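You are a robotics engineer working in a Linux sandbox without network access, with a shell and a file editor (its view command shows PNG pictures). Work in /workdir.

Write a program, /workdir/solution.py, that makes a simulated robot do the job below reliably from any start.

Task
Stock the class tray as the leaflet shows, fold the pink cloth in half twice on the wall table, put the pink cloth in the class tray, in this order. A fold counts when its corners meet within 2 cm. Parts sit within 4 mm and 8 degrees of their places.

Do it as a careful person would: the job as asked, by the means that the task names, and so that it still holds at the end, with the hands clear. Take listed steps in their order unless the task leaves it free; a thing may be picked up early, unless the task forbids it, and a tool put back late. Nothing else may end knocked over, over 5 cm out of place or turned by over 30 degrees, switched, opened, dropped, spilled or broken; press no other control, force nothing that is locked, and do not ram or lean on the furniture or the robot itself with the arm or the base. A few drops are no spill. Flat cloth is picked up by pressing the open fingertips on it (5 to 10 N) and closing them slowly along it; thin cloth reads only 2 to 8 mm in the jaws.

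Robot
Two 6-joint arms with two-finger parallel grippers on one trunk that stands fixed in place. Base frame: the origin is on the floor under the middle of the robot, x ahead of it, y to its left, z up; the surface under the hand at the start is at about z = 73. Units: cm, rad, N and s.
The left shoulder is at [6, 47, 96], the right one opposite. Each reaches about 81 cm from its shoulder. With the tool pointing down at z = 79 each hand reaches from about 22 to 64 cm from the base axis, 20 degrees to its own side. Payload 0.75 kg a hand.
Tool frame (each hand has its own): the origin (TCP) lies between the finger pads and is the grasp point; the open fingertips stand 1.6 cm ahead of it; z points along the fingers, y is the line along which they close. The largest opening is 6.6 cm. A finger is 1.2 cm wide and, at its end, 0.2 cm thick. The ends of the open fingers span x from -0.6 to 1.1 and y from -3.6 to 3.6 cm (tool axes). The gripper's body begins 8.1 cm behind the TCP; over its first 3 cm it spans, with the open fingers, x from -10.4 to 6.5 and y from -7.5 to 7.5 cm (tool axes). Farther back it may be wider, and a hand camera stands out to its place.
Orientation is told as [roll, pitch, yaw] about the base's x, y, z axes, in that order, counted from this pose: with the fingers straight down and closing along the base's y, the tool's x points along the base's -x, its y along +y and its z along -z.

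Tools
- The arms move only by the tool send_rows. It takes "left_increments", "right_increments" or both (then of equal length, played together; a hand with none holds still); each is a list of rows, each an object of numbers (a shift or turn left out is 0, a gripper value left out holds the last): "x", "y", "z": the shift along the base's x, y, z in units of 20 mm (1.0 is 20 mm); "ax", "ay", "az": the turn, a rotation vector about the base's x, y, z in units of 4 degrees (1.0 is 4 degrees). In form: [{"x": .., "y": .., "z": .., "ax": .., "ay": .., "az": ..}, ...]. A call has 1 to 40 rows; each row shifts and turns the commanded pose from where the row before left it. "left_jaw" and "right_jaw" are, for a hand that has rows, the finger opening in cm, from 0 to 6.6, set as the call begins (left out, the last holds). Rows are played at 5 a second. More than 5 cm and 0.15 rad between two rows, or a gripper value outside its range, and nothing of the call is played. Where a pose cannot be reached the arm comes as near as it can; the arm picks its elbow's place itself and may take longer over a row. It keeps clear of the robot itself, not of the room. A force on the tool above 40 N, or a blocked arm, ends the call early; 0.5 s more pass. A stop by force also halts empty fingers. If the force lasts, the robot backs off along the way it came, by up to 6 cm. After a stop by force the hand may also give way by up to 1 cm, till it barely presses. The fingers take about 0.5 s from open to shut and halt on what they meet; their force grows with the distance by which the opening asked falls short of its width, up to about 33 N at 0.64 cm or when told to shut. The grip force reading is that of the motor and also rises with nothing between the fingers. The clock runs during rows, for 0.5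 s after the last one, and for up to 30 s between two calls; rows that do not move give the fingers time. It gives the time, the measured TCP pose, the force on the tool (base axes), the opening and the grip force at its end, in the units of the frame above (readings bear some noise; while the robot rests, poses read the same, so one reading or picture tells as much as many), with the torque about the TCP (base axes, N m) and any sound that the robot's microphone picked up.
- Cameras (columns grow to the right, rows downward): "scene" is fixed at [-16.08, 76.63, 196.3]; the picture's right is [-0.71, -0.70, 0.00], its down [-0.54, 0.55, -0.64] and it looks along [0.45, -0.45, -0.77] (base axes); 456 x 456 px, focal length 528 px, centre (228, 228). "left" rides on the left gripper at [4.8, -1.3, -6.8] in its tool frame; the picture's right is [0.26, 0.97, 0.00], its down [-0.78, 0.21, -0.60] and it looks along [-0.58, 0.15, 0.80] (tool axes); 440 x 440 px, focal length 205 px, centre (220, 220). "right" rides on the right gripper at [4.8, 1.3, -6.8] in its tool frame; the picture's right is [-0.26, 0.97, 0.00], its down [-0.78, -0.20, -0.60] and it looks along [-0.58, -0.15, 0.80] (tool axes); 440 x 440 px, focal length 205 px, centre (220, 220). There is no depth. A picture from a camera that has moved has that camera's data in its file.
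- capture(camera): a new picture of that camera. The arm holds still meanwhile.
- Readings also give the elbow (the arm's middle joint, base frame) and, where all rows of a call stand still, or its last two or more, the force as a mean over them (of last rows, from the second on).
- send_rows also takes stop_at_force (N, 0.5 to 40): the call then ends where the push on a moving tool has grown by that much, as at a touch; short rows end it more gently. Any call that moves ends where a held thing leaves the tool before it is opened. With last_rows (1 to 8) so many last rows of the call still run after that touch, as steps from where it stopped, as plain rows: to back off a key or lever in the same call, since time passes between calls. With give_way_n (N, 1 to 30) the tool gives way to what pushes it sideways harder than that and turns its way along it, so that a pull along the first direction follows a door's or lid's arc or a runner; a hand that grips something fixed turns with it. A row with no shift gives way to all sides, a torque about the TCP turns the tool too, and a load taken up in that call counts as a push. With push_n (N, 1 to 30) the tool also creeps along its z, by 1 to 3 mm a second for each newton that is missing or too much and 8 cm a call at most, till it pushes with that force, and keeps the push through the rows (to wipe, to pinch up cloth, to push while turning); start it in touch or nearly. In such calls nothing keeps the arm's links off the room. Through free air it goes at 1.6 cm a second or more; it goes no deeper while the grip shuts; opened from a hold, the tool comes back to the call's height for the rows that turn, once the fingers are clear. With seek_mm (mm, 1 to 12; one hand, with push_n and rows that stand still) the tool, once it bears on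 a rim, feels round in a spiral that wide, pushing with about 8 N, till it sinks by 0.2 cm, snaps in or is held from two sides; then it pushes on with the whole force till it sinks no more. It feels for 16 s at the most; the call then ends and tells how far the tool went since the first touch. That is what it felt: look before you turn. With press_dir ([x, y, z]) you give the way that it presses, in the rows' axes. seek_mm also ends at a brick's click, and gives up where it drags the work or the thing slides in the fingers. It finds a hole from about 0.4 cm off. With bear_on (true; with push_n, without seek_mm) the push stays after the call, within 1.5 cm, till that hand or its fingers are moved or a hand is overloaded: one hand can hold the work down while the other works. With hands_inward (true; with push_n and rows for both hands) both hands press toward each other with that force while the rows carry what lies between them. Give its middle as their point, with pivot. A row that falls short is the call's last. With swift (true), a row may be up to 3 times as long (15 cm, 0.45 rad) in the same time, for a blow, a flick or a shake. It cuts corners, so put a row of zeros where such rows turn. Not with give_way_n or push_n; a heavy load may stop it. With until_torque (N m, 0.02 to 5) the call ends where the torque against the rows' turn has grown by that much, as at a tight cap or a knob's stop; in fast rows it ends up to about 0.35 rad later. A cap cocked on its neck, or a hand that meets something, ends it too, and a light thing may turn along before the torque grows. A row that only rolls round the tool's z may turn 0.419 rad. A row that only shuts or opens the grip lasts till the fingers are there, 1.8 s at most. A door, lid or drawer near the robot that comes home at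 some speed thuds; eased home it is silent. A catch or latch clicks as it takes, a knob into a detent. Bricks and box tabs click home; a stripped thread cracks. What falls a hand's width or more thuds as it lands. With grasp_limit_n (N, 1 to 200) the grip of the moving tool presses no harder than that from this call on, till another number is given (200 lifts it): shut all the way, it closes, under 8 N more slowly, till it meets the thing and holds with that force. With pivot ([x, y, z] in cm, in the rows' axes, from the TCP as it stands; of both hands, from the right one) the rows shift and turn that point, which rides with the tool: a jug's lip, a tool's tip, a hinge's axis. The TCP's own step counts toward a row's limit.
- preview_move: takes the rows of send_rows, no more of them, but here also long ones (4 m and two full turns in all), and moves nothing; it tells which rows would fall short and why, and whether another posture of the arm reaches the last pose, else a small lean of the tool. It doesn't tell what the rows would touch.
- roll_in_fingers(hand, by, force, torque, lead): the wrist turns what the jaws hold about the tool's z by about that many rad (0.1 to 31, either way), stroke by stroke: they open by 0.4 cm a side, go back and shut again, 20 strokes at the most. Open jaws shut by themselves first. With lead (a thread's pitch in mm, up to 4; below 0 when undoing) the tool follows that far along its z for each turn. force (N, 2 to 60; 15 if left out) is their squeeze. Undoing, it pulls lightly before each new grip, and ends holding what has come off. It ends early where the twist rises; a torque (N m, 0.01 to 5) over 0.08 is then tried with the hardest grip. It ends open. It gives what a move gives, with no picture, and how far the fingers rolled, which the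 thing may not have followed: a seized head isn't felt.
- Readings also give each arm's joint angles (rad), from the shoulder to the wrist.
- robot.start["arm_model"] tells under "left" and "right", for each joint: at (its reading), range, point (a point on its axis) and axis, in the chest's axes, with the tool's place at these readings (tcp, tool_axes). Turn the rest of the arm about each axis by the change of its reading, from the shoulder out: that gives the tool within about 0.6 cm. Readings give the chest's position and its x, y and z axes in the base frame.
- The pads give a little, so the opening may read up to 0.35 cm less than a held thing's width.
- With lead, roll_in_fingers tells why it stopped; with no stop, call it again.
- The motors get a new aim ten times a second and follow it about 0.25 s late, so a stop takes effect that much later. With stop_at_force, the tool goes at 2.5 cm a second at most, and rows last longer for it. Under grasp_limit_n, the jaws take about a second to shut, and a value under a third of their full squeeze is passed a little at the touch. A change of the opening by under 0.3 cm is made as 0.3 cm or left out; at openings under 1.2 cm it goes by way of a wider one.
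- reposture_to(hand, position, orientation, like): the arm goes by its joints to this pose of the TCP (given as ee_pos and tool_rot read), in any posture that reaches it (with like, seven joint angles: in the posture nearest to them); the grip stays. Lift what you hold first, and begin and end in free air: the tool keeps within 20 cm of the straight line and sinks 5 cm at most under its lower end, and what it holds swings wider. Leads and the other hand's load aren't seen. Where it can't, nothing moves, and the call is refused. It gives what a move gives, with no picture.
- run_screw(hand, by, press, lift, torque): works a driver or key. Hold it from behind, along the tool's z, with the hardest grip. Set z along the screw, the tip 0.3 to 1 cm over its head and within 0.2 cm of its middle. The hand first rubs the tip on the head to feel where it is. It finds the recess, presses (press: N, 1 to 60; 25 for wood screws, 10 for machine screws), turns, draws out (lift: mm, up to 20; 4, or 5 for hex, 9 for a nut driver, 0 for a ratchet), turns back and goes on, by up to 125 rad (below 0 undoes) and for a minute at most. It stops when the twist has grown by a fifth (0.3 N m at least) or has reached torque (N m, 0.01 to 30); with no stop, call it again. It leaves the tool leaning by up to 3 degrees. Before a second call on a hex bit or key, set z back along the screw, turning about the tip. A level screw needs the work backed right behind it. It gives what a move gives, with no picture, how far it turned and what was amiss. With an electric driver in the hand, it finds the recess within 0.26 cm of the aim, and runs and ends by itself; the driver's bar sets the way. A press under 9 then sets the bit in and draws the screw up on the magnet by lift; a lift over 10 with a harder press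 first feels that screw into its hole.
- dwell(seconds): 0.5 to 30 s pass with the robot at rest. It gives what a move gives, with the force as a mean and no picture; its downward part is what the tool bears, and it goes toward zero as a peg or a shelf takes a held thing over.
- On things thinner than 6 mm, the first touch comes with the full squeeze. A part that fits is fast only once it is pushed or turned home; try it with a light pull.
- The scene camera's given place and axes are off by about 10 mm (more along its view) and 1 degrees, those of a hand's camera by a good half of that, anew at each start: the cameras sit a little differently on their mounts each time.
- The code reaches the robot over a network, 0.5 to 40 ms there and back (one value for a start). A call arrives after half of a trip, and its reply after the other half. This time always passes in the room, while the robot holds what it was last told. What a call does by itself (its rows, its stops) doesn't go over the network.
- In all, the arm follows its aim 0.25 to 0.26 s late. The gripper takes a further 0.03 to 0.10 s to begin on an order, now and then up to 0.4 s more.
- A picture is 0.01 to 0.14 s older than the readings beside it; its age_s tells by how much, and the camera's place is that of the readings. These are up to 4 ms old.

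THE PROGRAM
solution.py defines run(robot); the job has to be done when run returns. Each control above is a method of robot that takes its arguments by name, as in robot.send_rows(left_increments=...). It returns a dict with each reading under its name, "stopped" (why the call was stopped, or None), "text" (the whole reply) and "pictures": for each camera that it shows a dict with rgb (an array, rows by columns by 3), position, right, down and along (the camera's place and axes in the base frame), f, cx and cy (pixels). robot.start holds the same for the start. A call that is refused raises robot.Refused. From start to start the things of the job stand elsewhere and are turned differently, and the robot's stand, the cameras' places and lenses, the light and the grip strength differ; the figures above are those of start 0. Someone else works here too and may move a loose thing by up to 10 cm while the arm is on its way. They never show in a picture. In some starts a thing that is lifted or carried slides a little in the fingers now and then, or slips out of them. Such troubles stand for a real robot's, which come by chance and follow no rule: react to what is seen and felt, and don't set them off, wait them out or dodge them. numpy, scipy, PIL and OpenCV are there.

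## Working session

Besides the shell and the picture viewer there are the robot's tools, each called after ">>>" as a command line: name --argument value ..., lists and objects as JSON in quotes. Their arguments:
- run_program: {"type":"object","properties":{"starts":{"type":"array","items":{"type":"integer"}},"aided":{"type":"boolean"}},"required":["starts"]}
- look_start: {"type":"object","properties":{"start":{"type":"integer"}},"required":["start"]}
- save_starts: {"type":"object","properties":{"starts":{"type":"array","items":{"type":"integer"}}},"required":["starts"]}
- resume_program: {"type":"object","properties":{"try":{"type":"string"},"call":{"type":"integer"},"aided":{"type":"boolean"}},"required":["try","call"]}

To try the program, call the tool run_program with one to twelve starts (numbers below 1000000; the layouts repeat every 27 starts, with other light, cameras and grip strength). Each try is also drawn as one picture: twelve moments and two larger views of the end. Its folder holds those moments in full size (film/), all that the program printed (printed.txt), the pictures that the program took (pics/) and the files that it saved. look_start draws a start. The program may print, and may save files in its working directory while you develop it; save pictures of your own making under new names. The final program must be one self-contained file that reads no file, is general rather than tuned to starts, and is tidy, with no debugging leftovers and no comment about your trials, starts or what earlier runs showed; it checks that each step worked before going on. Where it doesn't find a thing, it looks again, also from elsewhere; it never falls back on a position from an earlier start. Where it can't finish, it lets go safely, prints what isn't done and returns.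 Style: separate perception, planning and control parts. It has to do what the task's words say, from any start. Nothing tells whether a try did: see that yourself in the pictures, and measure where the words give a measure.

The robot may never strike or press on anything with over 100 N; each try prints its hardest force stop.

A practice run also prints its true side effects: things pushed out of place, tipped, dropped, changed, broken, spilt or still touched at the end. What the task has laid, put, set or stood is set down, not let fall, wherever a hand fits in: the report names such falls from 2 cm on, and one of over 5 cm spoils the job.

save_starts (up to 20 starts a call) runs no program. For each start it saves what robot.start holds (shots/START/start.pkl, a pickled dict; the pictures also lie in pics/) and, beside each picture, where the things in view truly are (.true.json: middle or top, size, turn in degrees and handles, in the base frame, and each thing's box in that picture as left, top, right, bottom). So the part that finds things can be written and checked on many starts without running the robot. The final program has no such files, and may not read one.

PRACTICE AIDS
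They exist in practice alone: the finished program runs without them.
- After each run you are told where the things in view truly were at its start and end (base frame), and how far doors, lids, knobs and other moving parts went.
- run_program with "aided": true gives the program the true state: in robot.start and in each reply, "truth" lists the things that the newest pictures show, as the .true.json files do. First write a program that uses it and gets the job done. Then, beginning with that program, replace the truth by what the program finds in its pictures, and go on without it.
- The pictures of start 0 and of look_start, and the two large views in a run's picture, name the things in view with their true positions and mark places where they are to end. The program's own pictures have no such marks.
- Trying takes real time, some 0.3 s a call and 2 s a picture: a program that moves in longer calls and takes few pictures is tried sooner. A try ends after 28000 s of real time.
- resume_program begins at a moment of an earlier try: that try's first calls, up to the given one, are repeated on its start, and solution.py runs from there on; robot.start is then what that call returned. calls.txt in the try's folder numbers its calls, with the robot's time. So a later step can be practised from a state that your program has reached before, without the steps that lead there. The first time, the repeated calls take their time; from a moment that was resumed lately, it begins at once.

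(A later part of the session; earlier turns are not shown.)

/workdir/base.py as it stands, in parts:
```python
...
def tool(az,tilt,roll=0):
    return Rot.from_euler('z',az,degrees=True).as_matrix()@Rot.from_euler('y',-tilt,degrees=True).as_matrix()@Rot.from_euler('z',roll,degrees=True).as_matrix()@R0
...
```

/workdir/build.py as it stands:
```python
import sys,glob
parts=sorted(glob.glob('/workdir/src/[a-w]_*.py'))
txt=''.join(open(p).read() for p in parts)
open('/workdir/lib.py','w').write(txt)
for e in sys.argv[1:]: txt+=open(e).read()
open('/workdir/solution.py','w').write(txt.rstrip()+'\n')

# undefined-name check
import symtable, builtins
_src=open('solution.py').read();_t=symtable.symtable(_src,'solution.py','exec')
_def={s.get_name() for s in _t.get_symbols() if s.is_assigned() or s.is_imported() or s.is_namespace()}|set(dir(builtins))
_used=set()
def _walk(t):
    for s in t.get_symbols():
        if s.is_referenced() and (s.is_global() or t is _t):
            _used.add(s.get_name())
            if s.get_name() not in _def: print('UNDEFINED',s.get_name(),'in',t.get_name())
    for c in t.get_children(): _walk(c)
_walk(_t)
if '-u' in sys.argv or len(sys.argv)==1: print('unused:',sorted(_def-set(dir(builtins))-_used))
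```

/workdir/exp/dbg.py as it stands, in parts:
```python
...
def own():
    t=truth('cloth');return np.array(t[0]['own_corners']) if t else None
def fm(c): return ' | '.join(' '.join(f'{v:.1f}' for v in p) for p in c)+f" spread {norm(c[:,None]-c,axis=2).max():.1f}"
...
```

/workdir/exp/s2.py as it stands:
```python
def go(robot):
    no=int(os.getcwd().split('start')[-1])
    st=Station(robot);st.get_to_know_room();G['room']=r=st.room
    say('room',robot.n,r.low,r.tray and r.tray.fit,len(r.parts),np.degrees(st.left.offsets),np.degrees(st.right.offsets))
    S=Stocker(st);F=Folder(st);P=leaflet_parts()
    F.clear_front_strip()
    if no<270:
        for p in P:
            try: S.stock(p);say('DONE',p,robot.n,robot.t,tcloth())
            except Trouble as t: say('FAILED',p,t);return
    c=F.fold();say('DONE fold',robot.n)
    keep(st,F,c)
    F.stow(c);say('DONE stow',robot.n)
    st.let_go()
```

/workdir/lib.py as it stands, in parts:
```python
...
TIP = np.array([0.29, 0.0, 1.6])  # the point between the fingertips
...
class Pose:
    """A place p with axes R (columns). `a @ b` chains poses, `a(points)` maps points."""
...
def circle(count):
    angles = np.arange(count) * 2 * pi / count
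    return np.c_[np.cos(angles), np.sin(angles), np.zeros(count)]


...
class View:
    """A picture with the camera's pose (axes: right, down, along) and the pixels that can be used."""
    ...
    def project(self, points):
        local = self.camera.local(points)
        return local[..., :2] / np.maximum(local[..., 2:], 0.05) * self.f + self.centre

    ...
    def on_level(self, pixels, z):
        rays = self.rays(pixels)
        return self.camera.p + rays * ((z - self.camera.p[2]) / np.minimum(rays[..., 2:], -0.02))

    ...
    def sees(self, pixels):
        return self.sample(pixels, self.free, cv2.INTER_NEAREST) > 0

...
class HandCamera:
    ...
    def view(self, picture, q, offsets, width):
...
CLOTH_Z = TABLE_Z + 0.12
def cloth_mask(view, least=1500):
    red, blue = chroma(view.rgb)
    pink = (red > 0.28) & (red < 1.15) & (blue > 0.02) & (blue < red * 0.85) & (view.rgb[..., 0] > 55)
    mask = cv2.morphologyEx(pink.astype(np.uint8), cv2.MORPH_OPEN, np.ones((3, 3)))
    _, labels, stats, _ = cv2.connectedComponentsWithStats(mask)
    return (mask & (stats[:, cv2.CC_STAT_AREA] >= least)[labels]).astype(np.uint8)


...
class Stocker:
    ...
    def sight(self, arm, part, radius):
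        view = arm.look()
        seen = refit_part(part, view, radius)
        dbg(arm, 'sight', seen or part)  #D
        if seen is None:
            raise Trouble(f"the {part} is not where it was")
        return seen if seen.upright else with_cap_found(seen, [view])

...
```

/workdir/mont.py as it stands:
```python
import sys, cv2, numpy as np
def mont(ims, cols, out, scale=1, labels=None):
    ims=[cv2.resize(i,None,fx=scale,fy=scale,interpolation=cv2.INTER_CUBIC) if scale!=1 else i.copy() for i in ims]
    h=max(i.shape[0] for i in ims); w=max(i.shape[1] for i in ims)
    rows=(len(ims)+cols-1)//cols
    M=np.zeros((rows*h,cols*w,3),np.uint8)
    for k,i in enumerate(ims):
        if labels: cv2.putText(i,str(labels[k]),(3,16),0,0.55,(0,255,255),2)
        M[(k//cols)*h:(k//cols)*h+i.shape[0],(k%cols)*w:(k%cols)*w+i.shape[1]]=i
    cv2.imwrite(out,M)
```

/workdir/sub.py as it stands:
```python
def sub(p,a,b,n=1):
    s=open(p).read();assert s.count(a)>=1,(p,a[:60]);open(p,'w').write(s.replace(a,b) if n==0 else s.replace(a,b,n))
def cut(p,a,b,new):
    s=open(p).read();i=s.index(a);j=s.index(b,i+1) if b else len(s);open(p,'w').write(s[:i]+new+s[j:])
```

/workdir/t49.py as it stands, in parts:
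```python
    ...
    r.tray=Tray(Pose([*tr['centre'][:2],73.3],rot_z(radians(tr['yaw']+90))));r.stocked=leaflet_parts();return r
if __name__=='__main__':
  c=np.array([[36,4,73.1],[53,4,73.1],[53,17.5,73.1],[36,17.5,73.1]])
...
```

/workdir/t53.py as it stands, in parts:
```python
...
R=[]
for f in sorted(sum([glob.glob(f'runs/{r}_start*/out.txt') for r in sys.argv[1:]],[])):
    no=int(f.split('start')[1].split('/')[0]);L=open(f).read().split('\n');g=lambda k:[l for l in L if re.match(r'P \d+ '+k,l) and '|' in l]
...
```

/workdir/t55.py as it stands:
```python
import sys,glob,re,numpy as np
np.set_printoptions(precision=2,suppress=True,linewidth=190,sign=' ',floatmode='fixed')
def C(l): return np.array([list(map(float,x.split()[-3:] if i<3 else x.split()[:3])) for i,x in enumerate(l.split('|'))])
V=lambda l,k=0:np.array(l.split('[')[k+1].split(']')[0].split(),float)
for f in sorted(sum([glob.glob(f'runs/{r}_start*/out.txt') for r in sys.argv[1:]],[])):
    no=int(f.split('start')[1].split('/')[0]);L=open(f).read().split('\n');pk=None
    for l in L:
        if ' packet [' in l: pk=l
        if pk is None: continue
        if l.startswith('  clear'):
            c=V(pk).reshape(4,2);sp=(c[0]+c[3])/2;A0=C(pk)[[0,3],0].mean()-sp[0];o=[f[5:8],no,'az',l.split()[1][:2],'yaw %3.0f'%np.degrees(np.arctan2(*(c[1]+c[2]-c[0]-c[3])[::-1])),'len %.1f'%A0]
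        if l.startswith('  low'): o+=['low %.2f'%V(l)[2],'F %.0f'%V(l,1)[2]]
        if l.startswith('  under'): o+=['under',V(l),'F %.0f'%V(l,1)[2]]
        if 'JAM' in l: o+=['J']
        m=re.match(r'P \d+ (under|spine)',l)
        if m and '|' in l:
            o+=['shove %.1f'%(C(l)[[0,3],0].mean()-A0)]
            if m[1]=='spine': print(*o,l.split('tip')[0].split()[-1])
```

```bash
cd /workdir && cat md.py; python t55.py 085; grep -H -E "^P [0-9]+ (under|spine)" runs/085_*/out.txt | awk '{print $1,$2,$3}' | sed 's/runs\/085_start//;s/\/out.txt:P//' | tr '\n' ';'
```

```text
import sys,glob,cv2,numpy as np
from mont import mont
# md.py run cols size n1 n2 ...  (crop: c0 c1 c2 c3 through env)
import os
run,cols,size=sys.argv[1],int(sys.argv[2]),int(sys.argv[3]);ims=[];L=[]
crop=list(map(int,os.environ.get('CROP','0 880 0 880').split()))
for n in sys.argv[4:]:
    r=run
    if ':' in n: r,n=n.split(':')
    im=cv2.imread(f'runs/{r}/d{int(n):04d}.jpg')[crop[0]:crop[1],crop[2]:crop[3]];ims.append(cv2.resize(im,None,fx=size/im.shape[1],fy=size/im.shape[1],interpolation=cv2.INTER_AREA));L.append(n)
mont(ims,cols,'v/m.png',1,L)
085 378 az 14 yaw  -1 len 15.6 low 0.02 F 3 under [-0.29  0.17  0.04] F 6 shove 0.6 shove 1.2 0.28
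085 379 az 17 yaw  -3 len 16.4 low -0.02 F 9 under [-0.22  0.07 -0.04] F 6 shove 0.0 shove 0.1 0.25
085 381 az 14 yaw  -2 len 16.0 low 0.13 F 12 under [-0.72  0.50  0.15] F 9 shove 0.9 shove 2.5 0.20
085 383 az 19 yaw  -4 len 16.0 low 0.06 F 5 under [-0.08  0.06  0.02] F 5 shove 1.3 shove 2.1 0.19
085 383 az 27 yaw  -8 len 16.1 low 0.01 F 9 under [-0.09  0.14  0.00] F 6 shove 0.2 shove 0.4 0.24
085 384 az 19 yaw  -4 len 16.7 low 0.41 F 6 under [-0.60  0.44  0.42] F 9 shove 0.2 shove 0.4 0.24
085 386 az 12 yaw   3 len 15.0 low 0.25 F 7 under [-0.91  0.53  0.22] F 10 shove 0.1 J J shove 0.7 0.72
085 388 az 17 yaw  -6 len 16.4 low 0.28 F 11 under [-0.75  0.48  0.31] F 11 shove 0.4 shove 2.1 0.38
085 391 az 14 yaw  -2 len 15.3 low 0.14 F 5 under [-0.18  0.12  0.08] F 6 shove 1.4 shove 2.3 0.00
085 391 az 19 yaw  -4 len 15.2 low 0.08 F 6 under [-0.10 -0.02  0.08] F 6 shove 1.6 shove 2.4 0.15
085 391 az 24 yaw  -8 len 15.3 low 0.05 F 8 under [-0.15  0.09  0.02] F 6 shove 0.1 J J shove 0.6 0.86
085 396 az 12 yaw   2 len 14.9 low 0.25 F 4 under [-0.34  0.24 -0.01] F 8 shove 1.2 shove 2.2 0.00
085 396 az 17 yaw   2 len 14.7 low 0.32 F 6 under [-0.29  0.22 -0.02] F 9 shove 1.3 shove 2.2 0.12
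085 396 az 22 yaw   3 len 14.7 low 0.00 F 7 under [-0.01  0.18  0.00] F 7 shove 0.3 J shove 0.6 0.24
085 399 az 14 yaw  -5 len 15.0 low 0.09 F 6 under [-0.25  0.27  0.08] F 7 shove 1.3 shove 2.3 0.22
085 401 az 12 yaw   2 len 15.1 low 0.19 F 6 under [-0.41  0.38  0.19] F 8 shove 1.1 shove 2.4 0.26
085 403 az 14 yaw  -4 len 16.3 low 0.17 F 7 under [-0.63  0.42  0.17] F 9 shove 0.7 shove 2.5 0.23
378 156 under;378 190 under;378 197 spine;379 129 under;379 163 under;379 170 spine;381 157 under;381 191 under;381 198 spine;383 155 under;383 190 under;383 197 spine;383 211 under;383 218 spine;384 149 under;384 183 under;384 190 spine;386 152 under;386 187 under;386 198 spine;388 195 under;388 229 under;388 236 spine;391 156 under;391 190 under;391 197 spine;391 211 under;391 218 spine;391 232 under;391 243 spine;396 208 under;396 242 under;396 249 spine;396 263 under;396 270 spine;396 284 under;396 293 spine;399 158 under;399 192 under;399 199 spine;401 155 under;401 189 under;401 196 spine;403 159 under;403 193 under;403 200 spine;
```

```bash
cd /workdir && CROP="140 740 140 740" python md.py x 4 400 085_start379:163 085_start379:170 085_start386:187 085_start386:198 085_start391:190 085_start391:197 085_start391:232 085_start391:243 085_start403:193 085_start403:200 085_start396:242 085_start396:249
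```

```text
(no output)
```

View /workdir/v/m.png

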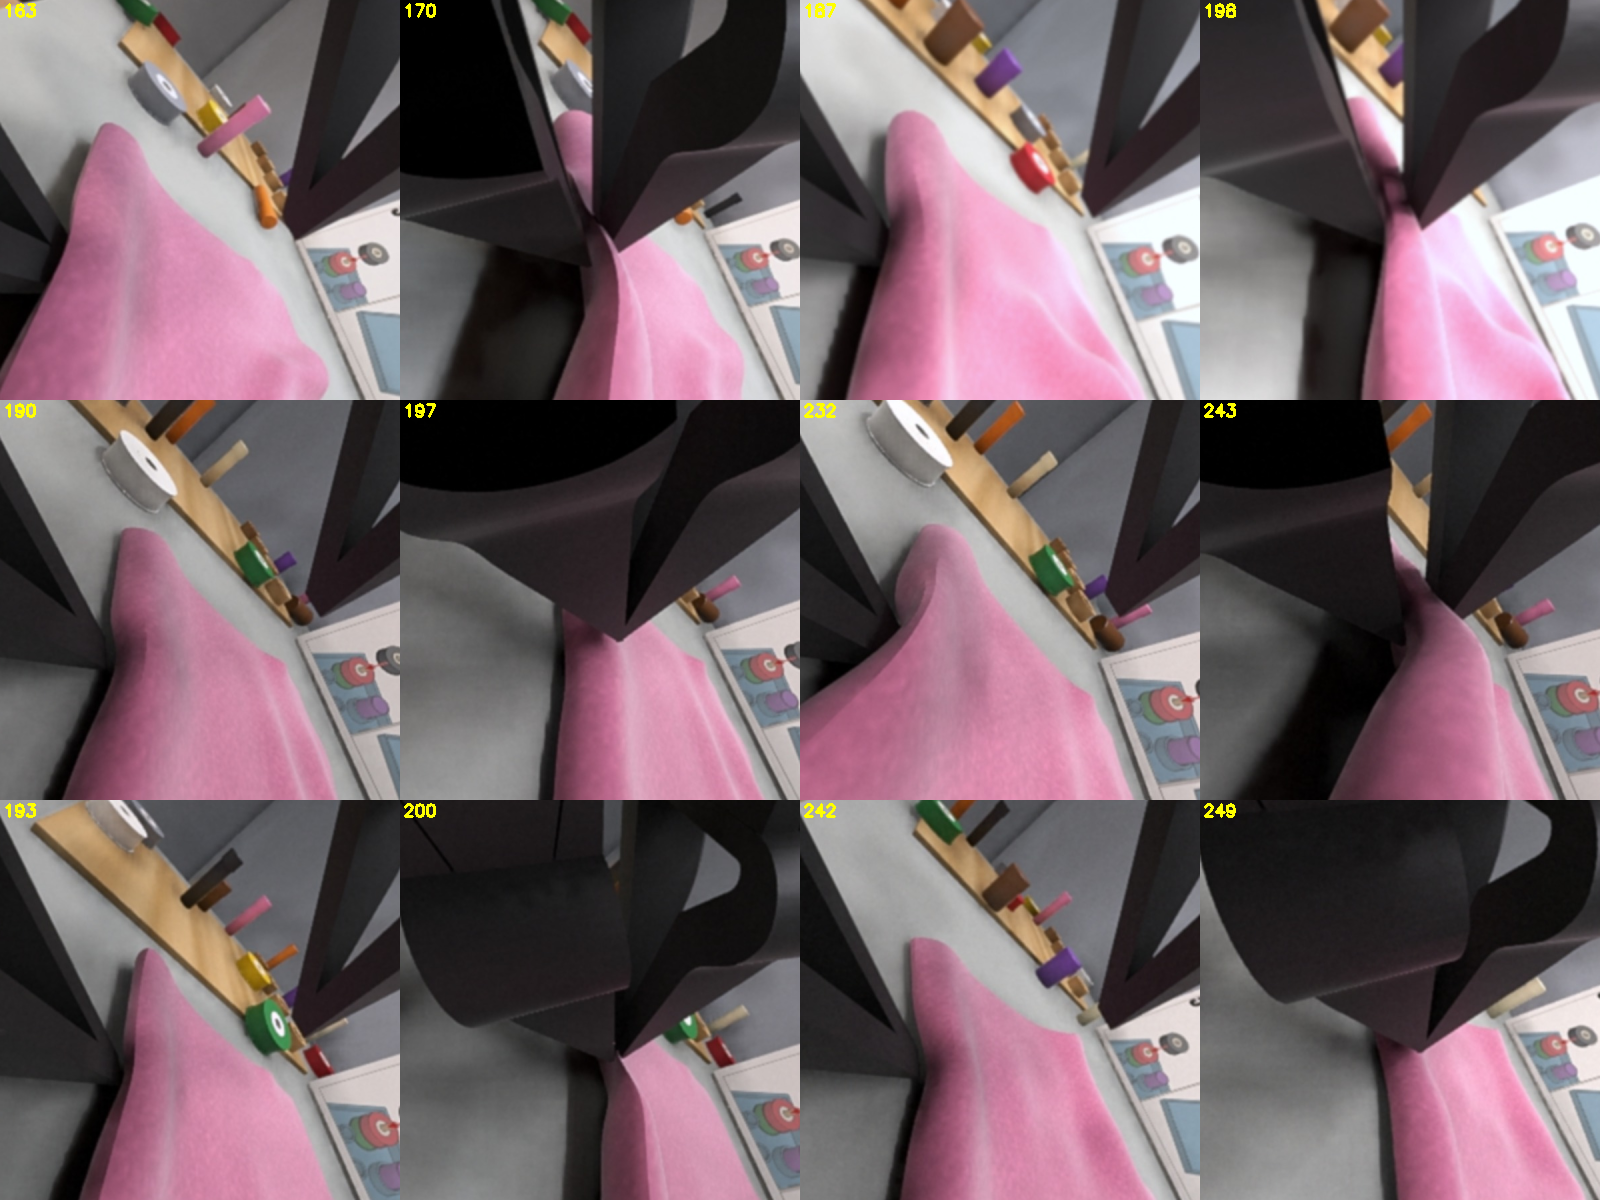

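```bash
cd /workdir && sed -n '/^def open_corner/,/^def [a-z_]*(/p' src/c_cloth.py; for k in 386 383 399 391; do grep -E "free end|corner|closed" runs/085_start$k/out.txt | cut -c1-150; done
```

```text
def open_corner(view, near):
    """The far left corner of cloth that lies flat near a point; not a number if there is none."""
    rows, columns = np.nonzero(cloth_mask(view) & view.free)
    points = view.on_level(np.c_[columns, rows], CLOTH_Z)
    points = points[norm(points - near, axis=1) < 5]
    corner = points[np.argmax(points @ [1, 1, 0])] if len(points) else np.full(3, np.nan)
    return corner if norm(corner - near) < 4 and view.sees(view.project(corner + 0.3 * circle(4))).all() else np.full(3, np.nan)


def cloth_size(corners):
  161 free end [  nan   nan 53.68  3.12   nan   nan] T 52.6 15.9 73.2 | 45.5 12.9 84.6 | 45.6 12.0 84.7 | 52.2 15.8 73.1 spread 14.0
  163 corner [  nan   nan  0.9  -0.02] T 52.6 15.9 73.2 | 50.7 17.8 77.1 | 51.2 17.2 77.1 | 52.2 15.8 73.1 spread 4.7
  165 corner [52.84 15.39 -0.12 -2.9 ] T 52.8 15.9 73.2 | 51.6 17.8 77.0 | 52.1 17.2 77.0 | 52.4 15.8 73.1 spread 4.5
P 167 closed 0.2 -1.5 0.1 | -1.4 -0.5 3.8 | -0.9 -1.1 3.9 | -0.2 -1.6 -0.0 spread 4.2 0.18 tip [-2.07 -3.39  2.07]
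  164 free end [  nan   nan 53.81  1.72 54.85 15.42] T 54.5 15.2 73.1 | 45.2 13.6 84.6 | 44.6 13.2 83.9 | 54.3 15.5 73.1 spread 14.9
  166 corner [ nan  nan 0.99 0.07] T 54.5 15.2 73.1 | 50.4 14.5 77.3 | 49.5 13.7 77.0 | 54.3 15.5 73.1 spread 6.5
  168 corner [54.45 15.47  1.41  0.48] T 54.5 15.2 73.1 | 51.5 14.5 77.3 | 50.6 13.7 77.0 | 54.3 15.5 73.1 spread 5.7
P 170 closed 0.0 -0.3 -0.0 | -1.7 -0.5 4.2 | -2.6 -1.4 3.9 | -0.2 0.0 -0.0 spread 4.8 0.19 tip [-1.95 -3.43  2.14]
  167 free end [53.18 14.   52.92  0.63 53.44 14.41] T 52.8 15.0 73.1 | 44.9 13.7 84.6 | 45.1 12.8 84.9 | 52.0 15.5 73.1 spread 14.3
  169 corner [53.39 14.    1.2   0.09] T 52.8 15.0 73.1 | 50.2 14.0 77.1 | 50.7 13.6 77.3 | 52.0 15.5 73.1 spread 4.9
  171 corner [53.4  14.    0.07  0.13] T 52.8 15.0 73.1 | 51.4 14.0 77.1 | 51.9 13.6 77.4 | 52.0 15.5 73.1 spread 4.7
P 172 closed -0.6 1.0 -0.0 | -2.0 0.0 4.0 | -1.5 -0.4 4.3 | -1.4 1.5 -0.0 spread 4.7 0.20 tip [-2.23 -3.39  2.2 ]
  165 free end [53.09 14.73 53.01  1.34 53.26 14.96] T 53.1 15.1 73.1 | 45.3 13.2 84.9 | 45.6 12.2 84.8 | 52.7 15.3 73.1 spread 14.3
  167 corner [53.21 14.84  1.05  0.17] T 53.1 15.1 73.1 | 50.4 14.1 77.2 | 51.3 13.5 77.3 | 52.7 15.3 73.1 spread 5.0
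  169 corner [53.22 14.81  0.1  -0.04] T 53.1 15.1 73.1 | 51.4 14.3 77.2 | 52.2 13.7 77.2 | 52.7 15.3 73.1 spread 4.5
P 170 closed -0.1 0.3 -0.0 | -1.7 -0.5 4.1 | -1.0 -1.1 4.1 | -0.5 0.5 -0.0 spread 4.5 0.19 tip [-2.22 -3.25  2.07]
```

```bash
cd /workdir && python md.py x 4 400 085_start386:161 085_start386:163 085_start386:165 085_start386:168 085_start383:164 085_start383:166 085_start383:168 085_start383:171 085_start399:167 085_start399:169 085_start391:167 085_start391:171
```

```text
(no output)
```

View /workdir/v/m.png

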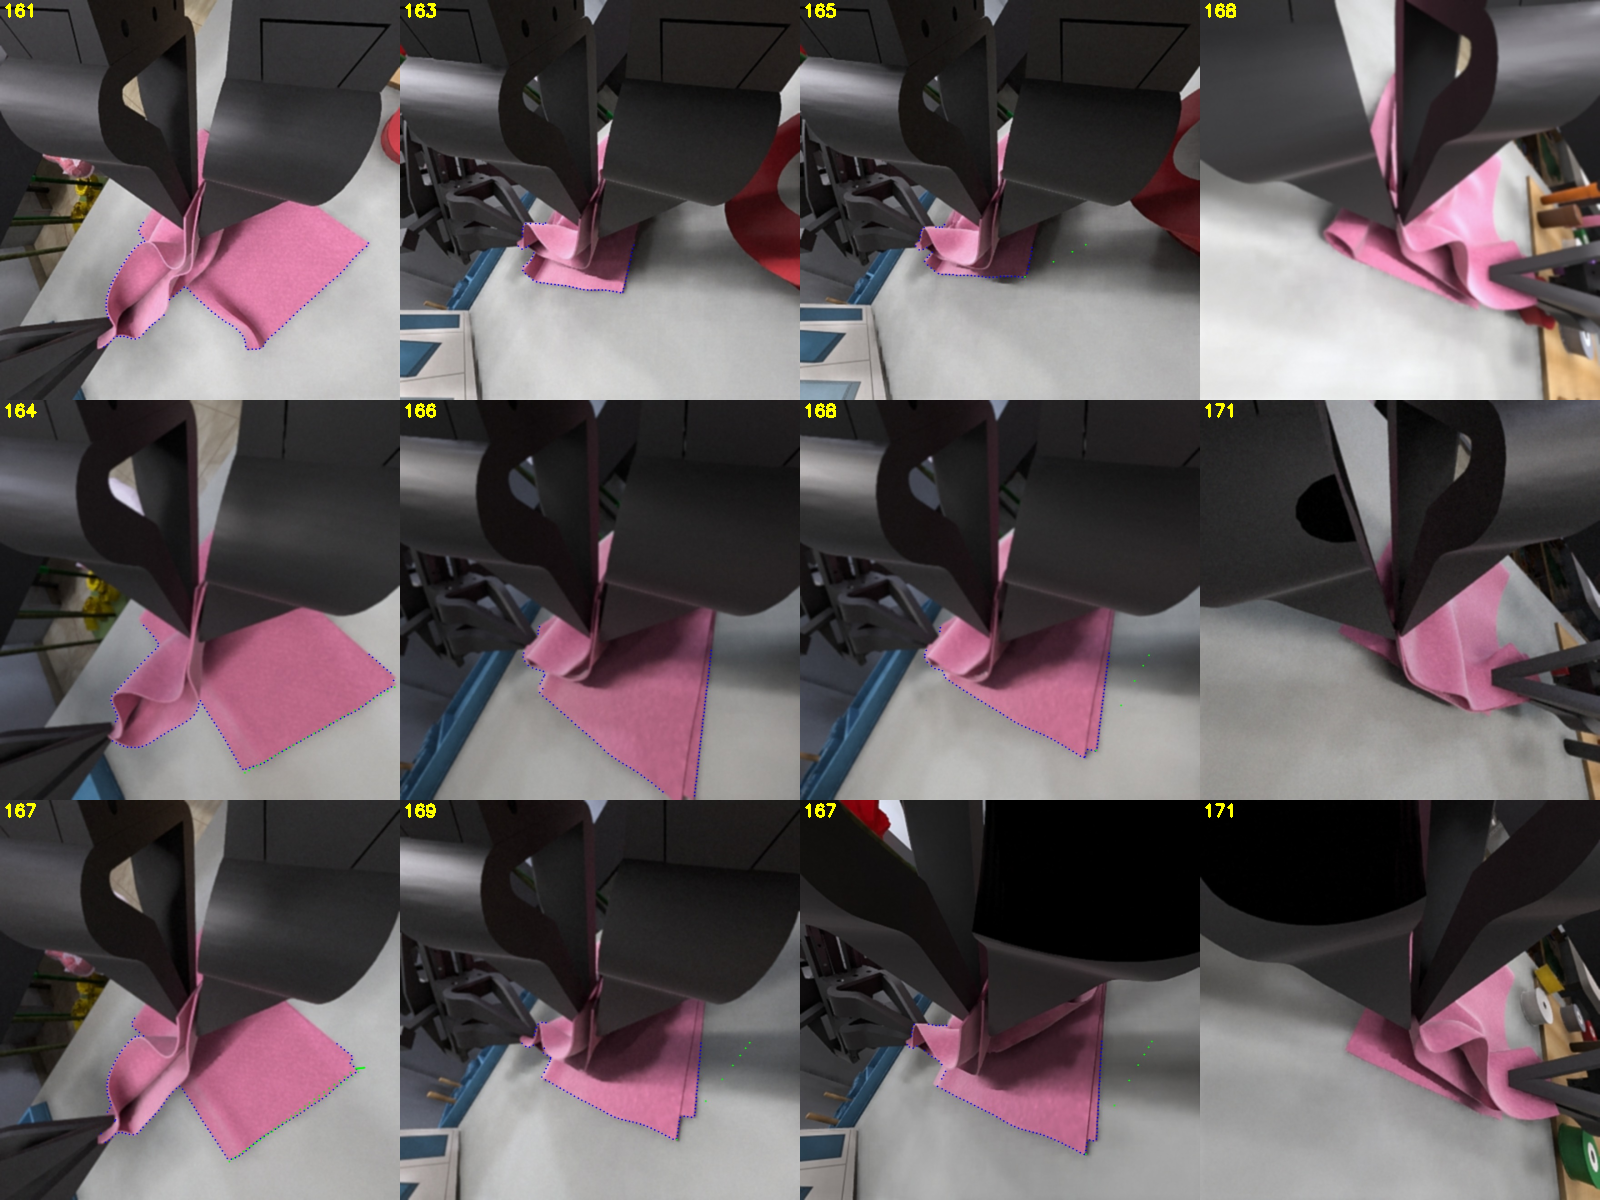

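```bash
cd /workdir && cat src/c_cloth.py | sed -n 1,166p; cat t43.py | head -30; ls runs/085_start391/*.pkl | tr '\n' ' '
```

```text
# ======================================================================================
# Perception: the cloth, and the arms' joint offsets from its edges
# ======================================================================================

CLOTH_Z = TABLE_Z + 0.12


def cloth_mask(view, least=1500):
    red, blue = chroma(view.rgb)
    pink = (red > 0.28) & (red < 1.15) & (blue > 0.02) & (blue < red * 0.85) & (view.rgb[..., 0] > 55)
    mask = cv2.morphologyEx(pink.astype(np.uint8), cv2.MORPH_OPEN, np.ones((3, 3)))
    _, labels, stats, _ = cv2.connectedComponentsWithStats(mask)
    return (mask & (stats[:, cv2.CC_STAT_AREA] >= least)[labels]).astype(np.uint8)


def cloth_outline(view):
    """Pixels on the cloth's outline, with the outward normals."""
    pixels, normals = [np.zeros((0, 2))], [np.zeros((0, 2))]
    for contour in cv2.findContours(cloth_mask(view), cv2.RETR_EXTERNAL, cv2.CHAIN_APPROX_NONE)[0]:
        line = contour[:, 0].astype(float)
        along = unit(np.roll(line, -5, 0) - np.roll(line, 5, 0))
        pixels.append(line[::4])
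        normals.append((along[:, ::-1] * [-1, 1])[::4])
    pixels, normals = np.vstack(pixels), np.vstack(normals)
    seen = view.sees(pixels) & view.sees(pixels + 4 * normals)
    pixels, normals = pixels[seen], normals[seen]
    if not len(pixels):
        return pixels, normals
    profiles = view.profiles(pixels, normals, 3)
    offsets, strength = peaks(rises(profiles[..., 1] - profiles[..., 0]))
    inside, outside = profiles[:, 0], profiles[:, -1]
    clean = (strength > 5) & (outside.mean(1) > 0.4 * inside.mean(1)) & (chroma(outside)[0] < 0.62 * chroma(inside)[0])
    return (pixels + normals * offsets[:, None])[clean], normals[clean]


def table_gains(views):
    """Colour gains that make the table top round the cloth neutral."""
    colours = []
    for view in views:
        pixels, normals = cloth_outline(view)
        colours.append(view.sample(pixels + 5 * normals))
    colours = np.vstack(colours)
    return 1 / np.median(colours / colours.mean(1, keepdims=True), 0)


def find_offsets(camera, views):
    """The joint offsets that make the open cloth's four edges agree in all views, and its corners."""
    outlines = [cloth_outline(view) for view in views]
    points = [view.on_level(pixels, CLOTH_Z) for view, (pixels, _) in zip(views, outlines)]
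    tangents = [unit(view.on_level(pixels + normals[:, ::-1] * [-1, 1], CLOTH_Z) - p)
                for view, (pixels, normals), p in zip(views, outlines, points)]
    facing = np.concatenate([np.arctan2(t[:, 0], -t[:, 1]) for t in tangents])
    if len(facing) < 200:
        raise Trouble("the cloth is not in sight")
    yaw = np.angle(np.exp(4j * facing).sum()) / 4
    sides = np.round((facing - yaw) / (pi / 2)).astype(int) % 4
    usable = np.cos(4 * (facing - yaw)) > 0.3
    if min(np.bincount(sides[usable], minlength=4)) < 10:
        raise Trouble("an edge of the cloth is not in sight")
    points = np.vstack(points)
    middle = np.median(points, 0)
    ranges = np.concatenate([norm(v.on_level(o[0], CLOTH_Z) - v.camera.p, axis=1) for v, o in zip(views, outlines)])
    angles = yaw + np.arange(4) * pi / 2
    spans = [np.median((points[usable & (sides == k)] - middle) @ heading(angles[k])) for k in range(4)]

    def misses(x):
        for view in views:
            camera.place(view, x[:6])
        flat = np.vstack([view.on_level(pixels, CLOTH_Z) for view, (pixels, _) in zip(views, outlines)]) - middle
        across = flat[:, 0] * np.cos(x[6:10])[sides] + flat[:, 1] * np.sin(x[6:10])[sides] - x[10:][sides]
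        return (across * views[0].f / ranges)[usable]

    x = np.r_[np.zeros(6), angles, spans]
    stiffness = np.r_[200, 60, 60, 60, 60, 20, np.full(4, 1.0), np.full(4, 0.01)]
    start = x.copy()
    for scale in (12, 6, 3, 1.5, 0.8, 0.8):
        now = misses(x)
        slopes = np.stack([(misses(x + 1e-4 * e) - now) / 1e-4 for e in np.eye(14)], 1)
        x += robust_step(slopes, -now, np.ones(len(now)), scale, stiffness, start - x)
    lines = np.c_[np.cos(x[6:10]), np.sin(x[6:10])]
    corners = [np.r_[np.linalg.solve(lines[[k - 1, k]], x[10:][[k - 1, k]]), 0] + middle for k in range(4)]
    return x[:6], np.array(corners)


def waist_offsets(shoulders, corners):
    """The turn of each arm about its waist that makes both see the cloth in the same place, and how far they still differ."""
    left, right = corners
    right = min((np.roll(right, k, 0) for k in range(4)), key=lambda c: norm(c - left))
    swing = np.transpose([way * np.cross(UP, c - shoulder)[:, :2].ravel() for way, shoulder, c in zip((1, -1), shoulders, (left, right))])
    apart = (right - left)[:, :2].ravel()
    turns = robust_step(swing, apart, np.ones(8), 0.2, [1.0, 1.0], np.zeros(2))
    return turns, abs(apart - swing @ turns).max()


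def find_all_offsets(cameras, shots, widths):
    """Each arm's joint offsets and true views, from its shots of the cloth: (picture, read tool pose, joint angles)."""
    offsets, views, corners = [], [], []
    for camera, own, width in zip(cameras, shots, widths):
        pictures, tools, angles = zip(*own)
        camera.find_mount(pictures, tools, width)
        camera.gains = np.ones(3)
        camera.gains = table_gains([camera.view(picture, q, 0, width) for picture, q in zip(pictures, angles)])
        views.append([camera.view(picture, q, 0, width) for picture, q in zip(pictures, angles)])
        for found, result in zip((offsets, corners), find_offsets(camera, views[-1])):
            found.append(result)
    turns, disagreement = waist_offsets([camera.kinematics.shoulder for camera in cameras], corners)
    if not disagreement < 1.2:
        raise Trouble("the two hands' cameras do not agree on where the cloth is")
    for camera, own, turn, own_views in zip(cameras, offsets, turns, views):
        own[0] = turn * camera.kinematics.sign
        for view in own_views:
            camera.place(view, own)
    return offsets, views


def edge_points(views):
    """Points on the cloth's outline on the table, with their outward directions."""
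    points, facing = [], []
    for view in views:
        pixels, normals = cloth_outline(view)
        flat = view.on_level(pixels, CLOTH_Z)
        along = unit(view.on_level(pixels + normals[:, ::-1] * [-1, 1], CLOTH_Z) - flat)
        points.append(flat)
        facing.append(np.cross(UP, along))
    return np.vstack(points), np.vstack(facing)


def find_cloth(views, beyond=0.0, depth=np.nan):
    """The corners, anticlockwise from the near right one, from the outline beyond this x; not a number where an edge is not seen.

    The cloth's depth, if given, stands in for its near edge.
    """
    points, facing = edge_points(views)
    points, facing = points[points[:, 0] > beyond], facing[points[:, 0] > beyond]
    lines = np.full((4, 3), np.nan)
    yaw = np.angle(np.exp(4j * np.arctan2(facing[:, 1], facing[:, 0])).sum()) / 4
    for k in range(4):
        normal = heading(yaw + pi + k * pi / 2)
        along, side = np.cross(UP, normal), points[facing @ normal > 0.87]
        if len(side) >= 6:
            middle = np.median(side, 0)
            shift, slope = robust_step(np.c_[np.ones(len(side)), (side - middle) @ along], (side - middle) @ normal,
                                       np.ones(len(side)), 0.15, [0.01, 3.0], np.zeros(2))
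            normal = normal - slope * along
            lines[k] = normal[0], normal[1], -normal @ middle - shift
    if np.isnan(lines[0, 0]):
        lines[0] = -lines[2] - [0, 0, depth]
    meetings = np.cross(lines, np.roll(lines, -1, 0))
    return np.c_[meetings[:, :2] / meetings[:, 2:], np.full(4, CLOTH_Z)]


def open_corner(view, near):
    """The far left corner of cloth that lies flat near a point; not a number if there is none."""
    rows, columns = np.nonzero(cloth_mask(view) & view.free)
    points = view.on_level(np.c_[columns, rows], CLOTH_Z)
    points = points[norm(points - near, axis=1) < 5]
    corner = points[np.argmax(points @ [1, 1, 0])] if len(points) else np.full(3, np.nan)
    return corner if norm(corner - near) < 4 and view.sees(view.project(corner + 0.3 * circle(4))).all() else np.full(3, np.nan)


def cloth_size(corners):
    """Its depth and its width."""
    sides = norm(np.roll(corners, -1, 0) - corners, axis=1)
    return (sides[:2] + sides[2:]) / 2


from t42 import *
from mont import mont
ims=[];L=[]
for no in (275,276,277,281,295,280,272,292):
    d=f'runs/069_start{no}';V,pv,tv,miss,O=room(d);vs=V[0]+V[1];cl=find_cloth(vs)
    TopView.CELL=0.1;top=TopView(vs,cl.min(0)-1,cl.max(0)+1,CLOTH_Z);TopView.CELL=0.2
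    b=top.tones[...,0];b=b-cv2.GaussianBlur(b,(0,0),25);im=np.clip(128+b*900,0,255).astype(np.uint8)
    ims.append(cv2.cvtColor(im[::-1,::-1].copy(),cv2.COLOR_GRAY2BGR));L.append(no)
mont(ims,4,'v/m.png',1,L)
runs/085_start391/state185.pkl runs/085_start391/v0129.pkl runs/085_start391/v0134.pkl runs/085_start391/v0136.pkl runs/085_start391/v0138.pkl runs/085_start391/v0156.pkl runs/085_start391/v0161.pkl runs/085_start391/v0162.pkl runs/085_start391/v0170.pkl runs/085_start391/v0171.pkl runs/085_start391/v0180.pkl runs/085_start391/v0190.pkl runs/085_start391/v0197.pkl runs/085_start391/v0211.pkl runs/085_start391/v0218.pkl runs/085_start391/v0232.pkl runs/085_start391/v0243.pkl runs/085_start391/v0246.pkl runs/085_start391/v0248.pkl 
```

```bash
cd /workdir && sed -n 1,75p src/b_view.py
```

```text
# ======================================================================================
# Perception: pictures, edges and the hand cameras
# ======================================================================================

class View:
    """A picture with the camera's pose (axes: right, down, along) and the pixels that can be used."""

    def __init__(self, picture, gains=1.0):
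        self.rgb = cv2.GaussianBlur(picture["rgb"].astype(np.float32), (0, 0), 0.7) * np.float32(gains)
        self.camera = Pose(picture["position"], np.c_[picture["right"], picture["down"], picture["along"]])
        self.f = picture["f"]
        self.centre = np.array([picture["cx"], picture["cy"]]) - 0.5
        self.free = np.zeros(self.rgb.shape[:2], np.uint8)
        self.free[3:-3, 3:-3] = 1
        self.q = self.tool = None

    def project(self, points):
        local = self.camera.local(points)
        return local[..., :2] / np.maximum(local[..., 2:], 0.05) * self.f + self.centre

    def rays(self, pixels):
        flat = (np.asarray(pixels, float) - self.centre) / self.f
        return np.concatenate([flat, np.ones_like(flat[..., :1])], -1) @ self.camera.R.T

    def on_level(self, pixels, z):
        rays = self.rays(pixels)
        return self.camera.p + rays * ((z - self.camera.p[2]) / np.minimum(rays[..., 2:], -0.02))

    def sample(self, pixels, image=None, method=cv2.INTER_LINEAR):
        image = self.rgb if image is None else image
        grid = np.clip(pixels, -9, 999).astype(np.float32)
        if grid.size == 0:
            return np.zeros(grid.shape[:-1] + image.shape[2:], image.dtype)
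        values = cv2.remap(image, grid.reshape(-1, grid.shape[-2], 2), None, method, borderMode=cv2.BORDER_REPLICATE)
        return values.reshape(grid.shape[:-1] + image.shape[2:])

    def sees(self, pixels):
        return self.sample(pixels, self.free, cv2.INTER_NEAREST) > 0

    def hide(self, points):
        """Leave out the pixels within the outline of these points."""
        if self.camera.local(points)[:, 2].min() > 0.5:
            cv2.fillConvexPoly(self.free, cv2.convexHull(self.project(points).astype(np.int32)), 0)

    def without(self, parts):
        view = copy(self)
        view.free = self.free.copy()
        for part in parts:
            view.hide(part.hull(0.25))
        return view

    def normals(self, points, tangents, toward):
        """Pixels of edge points and the edges' normals in the picture, on the side of `toward`."""
        pixels = self.project(points)
        along = unit(self.project(points + 0.01 * tangents) - pixels)
        normals = np.c_[-along[:, 1], along[:, 0]]
        side = ((self.project(points + 0.01 * toward) - pixels) * normals).sum(1, keepdims=True)
        return pixels, np.where(side < 0, -normals, normals)

    def profiles(self, pixels, normals, reach, image=None):
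        """The picture along each normal, at half-pixel steps from -reach - 1 to reach + 1."""
        steps = np.arange(-reach - 1, reach + 1.01, 0.5)
        line = pixels[:, None] + normals[:, None] * steps[:, None]
        beside = (normals[:, ::-1] * [-1, 1])[:, None]
        return sum(self.sample(line + k * beside, image) for k in (-1, 0, 1)) / 3

    def slopes(self, points, normals):
        """How many pixels each point moves along its normal for each cm that it shifts."""
        local = self.camera.local(points)
        depth = np.maximum(local[:, 2:], 0.5)
        inward = -(normals * local[:, :2]).sum(1, keepdims=True) / depth
        return np.c_[normals, inward] * self.f / depth @ self.camera.R.T


def rises(profiles):
```

```bash
cd /workdir && python - <<'E'
from sub import *
cut('src/c_cloth.py','def open_corner','def cloth_size','''def far_corner(view, near, side, radius):
    """The far corner, on the left (side 1) or the right (-1), of cloth that lies near a point; not a number if it is not in sight."""
    rows, columns = np.nonzero(cloth_mask(view) & view.free)
    points = view.on_level(np.c_[columns, rows], CLOTH_Z) * [1, side, 1]
    points = points[norm(points * [1, side, 1] - near, axis=1) < radius + 1.5]
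    if len(points):
        outermost = points[np.argmax(points @ [1, 1, 0])]
        corner = points[norm(points - outermost, axis=1) < 1.6].max(0) * [1, side, 1]
        if norm(corner - near) < radius and view.sees(view.project(outermost * [1, side, 1] + 0.2 * circle(4))).all():
            return corner
    return np.full(3, np.nan)


''')
E
cat > t56.py <<'E'
import sys,glob,re,pickle
from lib import *
np.set_printoptions(precision=1,suppress=True,linewidth=190,sign=' ',floatmode='fixed')
def load(f):
    d=pickle.load(open(f,'rb'));v=View.__new__(View);v.rgb=d['rgb'].astype(np.float32);v.camera=Pose(*d['cam']);v.tool=Pose(*d['tool']);v.free=d['free'];v.f=d['f'];v.centre=np.array([219.5,219.5]);return v,d
if __name__=='__main__':
  for f in sorted(sum([glob.glob(f'runs/{r}_start*/out.txt') for r in sys.argv[1:]],[])):
    L=open(f).read().split('\n');n=[int(l.split()[1]) for l in L if re.match(r'P \d+ closed',l)]
    if not n: continue
    v,d=load(f.replace('out.txt',f'v{n[0]:04d}.pkl'));w,_=load(f.replace('out.txt',f'v{n[0]+1:04d}.pkl'))
    T=np.array([t for t in d['truth'] if 'cloth' in t['name']][0]['own_corners'])
    a=far_corner(v,T[0],1,3);b=far_corner(w,T[0]-[0,13.8,0],-1,4)
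    pk=[l for l in L if re.match(r' +\d+ packet \[',l)][1];P=np.array(pk.split('[')[1].split(']')[0].split(),float).reshape(4,2)
    print(f[5:17],'L-A0',(a-T[0])[:2],'L-A3',(a-T[3])[:2],'L-tip',a-v.tool(TIP),'R',b[:2],'R-tip',b-w.tool(TIP),'L-R',(a-b)[:2],'pk-R',P[1]-b[:2],'pk-L',P[2]-a[:2],'tips',(v.tool(TIP)-w.tool(TIP))[1:2])
E
python build.py exp/dbg.py exp/s2.py; python t56.py 084 085
```

```text
UNDEFINED open_corner in second_fold
084_start351 L-A0 [-0.2 -0.0] L-A3 [ 0.6 -0.3] L-tip [ 2.9  4.0 -1.3] R [ 54.9   3.1] R-tip [ 3.6 -0.8 -1.2] L-R [-0.3 13.2] pk-R [ 0.2 -0.2] pk-L [ 0.4 -0.0] tips [ 8.4]
084_start352 L-A0 [-0.2  0.2] L-A3 [ 0.7  0.2] L-tip [ 3.4  3.8 -1.0] R [ 55.8   3.0] R-tip [ 3.6 -1.5 -1.2] L-R [-0.5 13.9] pk-R [ 0.1  0.1] pk-L [-0.0 -0.2] tips [ 8.6]
084_start354 L-A0 [-0.2  0.5] L-A3 [ 0.9  0.2] L-tip [ 2.9  4.1 -1.1] R [ 54.5   3.5] R-tip [ 3.0 -1.0 -1.1] L-R [-0.5 13.8] pk-R [ 0.7  0.2] pk-L [-0.1 -0.3] tips [ 8.8]
084_start356 L-A0 [ 0.3  0.3] L-A3 [ 0.8  0.1] L-tip [ 3.3  4.4 -1.2] R [ 56.1   4.2] R-tip [ 4.1 -1.2 -1.2] L-R [-0.8 13.7] pk-R [ 0.2 -0.3] pk-L [ 0.2 -0.4] tips [ 8.1]
084_start357 L-A0 [-0.5  0.5] L-A3 [ 0.1  0.2] L-tip [ 3.0  3.8 -1.3] R [ 52.5   0.9] R-tip [ 3.0 -2.2 -1.2] L-R [  0.6  13.9] pk-R [ 0.0 -0.0] pk-L [ 0.4  0.1] tips [ 7.9]
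084_start359 L-A0 [ 0.0  0.3] L-A3 [ 0.2 -0.1] L-tip [ 3.2  3.6 -2.0] R [ 53.1   1.1] R-tip [ 3.0 -1.9 -1.2] L-R [  1.0  13.8] pk-R [ 0.0 -0.0] pk-L [ 0.3  0.2] tips [ 8.3]
084_start361 L-A0 [-0.1  0.6] L-A3 [ 0.0  1.6] L-tip [ 3.5  3.6 -1.2] R [ 54.7   1.8] R-tip [ 3.6 -1.4 -1.2] L-R [  0.7  13.6] pk-R [ 1.4  0.3] pk-L [ 0.2 -0.2] tips [ 8.6]
084_start364 L-A0 [ 0.4 -0.2] L-A3 [ 0.6 -0.2] L-tip [ 3.0  3.1 -1.3] R [ 56.0   1.2] R-tip [ 3.7 -1.7 -1.2] L-R [-1.4 13.3] pk-R [ 0.3 -0.8] pk-L [ 0.2  0.5] tips [ 8.5]
084_start369 L-A0 [-0.2 -0.8] L-A3 [ 0.4 -0.7] L-tip [ 2.3  3.5 -0.9] R [ 55.5   3.9] R-tip [ 2.5 -1.4 -3.3] L-R [-0.5 13.3] pk-R [ 0.8  1.2] pk-L [-0.1  1.5] tips [ 8.3]
084_start372 L-A0 [ 0.5 -0.9] L-A3 [ 1.0 -0.6] L-tip [ 2.7  3.8 -1.2] R [ 55.3   3.2] R-tip [ 4.2 -0.9 -1.3] L-R [-1.9 13.4] pk-R [ 0.5  0.1] pk-L [ 0.2  0.1] tips [ 8.6]
084_start374 L-A0 [ 0.1  0.1] L-A3 [ 0.5 -0.3] L-tip [ 3.7  3.9 -1.2] R [ 56.2   2.3] R-tip [ 3.9 -1.5 -1.2] L-R [-0.3 13.7] pk-R [ 0.4 -0.1] pk-L [-0.0 -0.2] tips [ 8.3]
084_start376 L-A0 [-0.4 -0.1] L-A3 [-0.8  1.5] L-tip [ 2.7  3.5 -1.1] R [ 55.1   2.1] R-tip [ 4.3 -2.0 -1.2] L-R [-1.6 13.9] pk-R [ 0.6 -0.6] pk-L [ 0.7  0.5] tips [ 8.4]
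085_start378 L-A0 [-0.0  0.1] L-A3 [ 0.6 -0.1] L-tip [ 2.0  3.6 -2.1] R [ 52.9   2.3] R-tip [ 1.8 -1.3 -2.2] L-R [-0.0 13.7] pk-R [ 1.4 -0.0] pk-L [ 1.2 -0.0] tips [ 8.8]
085_start379 L-A0 [-0.4  0.7] L-A3 [ 0.2  0.3] L-tip [ 2.5  3.5 -2.1] R [ 53.4   1.2] R-tip [ 1.9 -2.1 -2.1] L-R [  0.7  14.0] pk-R [ 0.9 -0.0] pk-L [ 0.4  0.4] tips [ 8.4]
085_start381 L-A0 [-0.3  0.5] L-A3 [ 0.4  0.2] L-tip [ 2.4  3.8 -2.2] R [ 52.8   1.1] R-tip [ 1.7 -1.5 -2.1] L-R [  0.6  14.0] pk-R [ 1.8  0.1] pk-L [ 1.1  0.2] tips [ 8.7]
085_start383 L-A0 [ 0.2  0.4] L-A3 [ 0.4  0.1] L-tip [ 2.0  3.5 -2.1] R [ nan  nan] R-tip [ nan  nan  nan] L-R [ nan  nan] pk-R [ nan  nan] pk-L [ 0.6  0.8] tips [ 8.3]
085_start384 L-A0 [-0.5  0.3] L-A3 [-0.0 -0.0] L-tip [ 2.2  3.8 -2.2] R [ 53.4   2.6] R-tip [ 1.9 -0.9 -2.2] L-R [  0.3  13.0] pk-R [ 0.9 -0.5] pk-L [ 0.7  0.4] tips [ 8.3]
085_start386 L-A0 [ 0.1 -0.4] L-A3 [ 0.5 -0.3] L-tip [ 2.2  1.6 -2.1] R [ 53.1   1.4] R-tip [ 2.2 -2.4 -1.9] L-R [-0.0 12.2] pk-R [ 1.5 -0.1] pk-L [ 1.2  2.8] tips [ 8.2]
085_start388 L-A0 [-0.2  0.5] L-A3 [ 0.7  0.7] L-tip [ 2.5  3.2 -1.9] R [ 51.6   1.6] R-tip [ 1.8 -0.8 -2.1] L-R [  1.8  12.9] pk-R [ 1.0 -0.5] pk-L [ 1.0  0.5] tips [ 8.9]
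085_start391 L-A0 [ 0.2 -0.0] L-A3 [ 0.6 -0.2] L-tip [ 2.2  3.6 -2.1] R [ 53.1   1.4] R-tip [ 2.0 -1.5 -2.2] L-R [  0.2  13.7] pk-R [ 1.7 -0.1] pk-L [ 1.6 -0.4] tips [ 8.6]
085_start396 L-A0 [-0.2 -0.3] L-A3 [ 0.4 -0.8] L-tip [ 1.9  3.9 -2.2] R [ 53.5   2.1] R-tip [ 2.1 -1.5 -2.1] L-R [-0.6 13.7] pk-R [ 1.6  0.1] pk-L [ 1.0  0.2] tips [ 8.2]
085_start399 L-A0 [ 0.6 -0.5] L-A3 [ 1.4 -1.0] L-tip [ 2.1  4.0 -2.3] R [ 52.8   1.0] R-tip [ 1.7 -1.2 -2.1] L-R [  0.6  13.6] pk-R [ 1.2 -0.4] pk-L [ 1.4 -0.3] tips [ 8.3]
085_start401 L-A0 [ 0.1  0.2] L-A3 [ 0.4 -0.2] L-tip [ 2.0  3.5 -2.2] R [ 53.6   1.8] R-tip [ 1.8 -2.1 -2.0] L-R [-0.5 13.7] pk-R [ 1.9  0.0] pk-L [ 0.7  0.6] tips [ 8.1]
085_start403 L-A0 [-0.4  0.5] L-A3 [-0.0  0.2] L-tip [ 2.5  3.4 -2.1] R [ nan  nan] R-tip [ nan  nan  nan] L-R [ nan  nan] pk-R [ nan  nan] pk-L [ 1.0 -0.1] tips [ 8.4]
```

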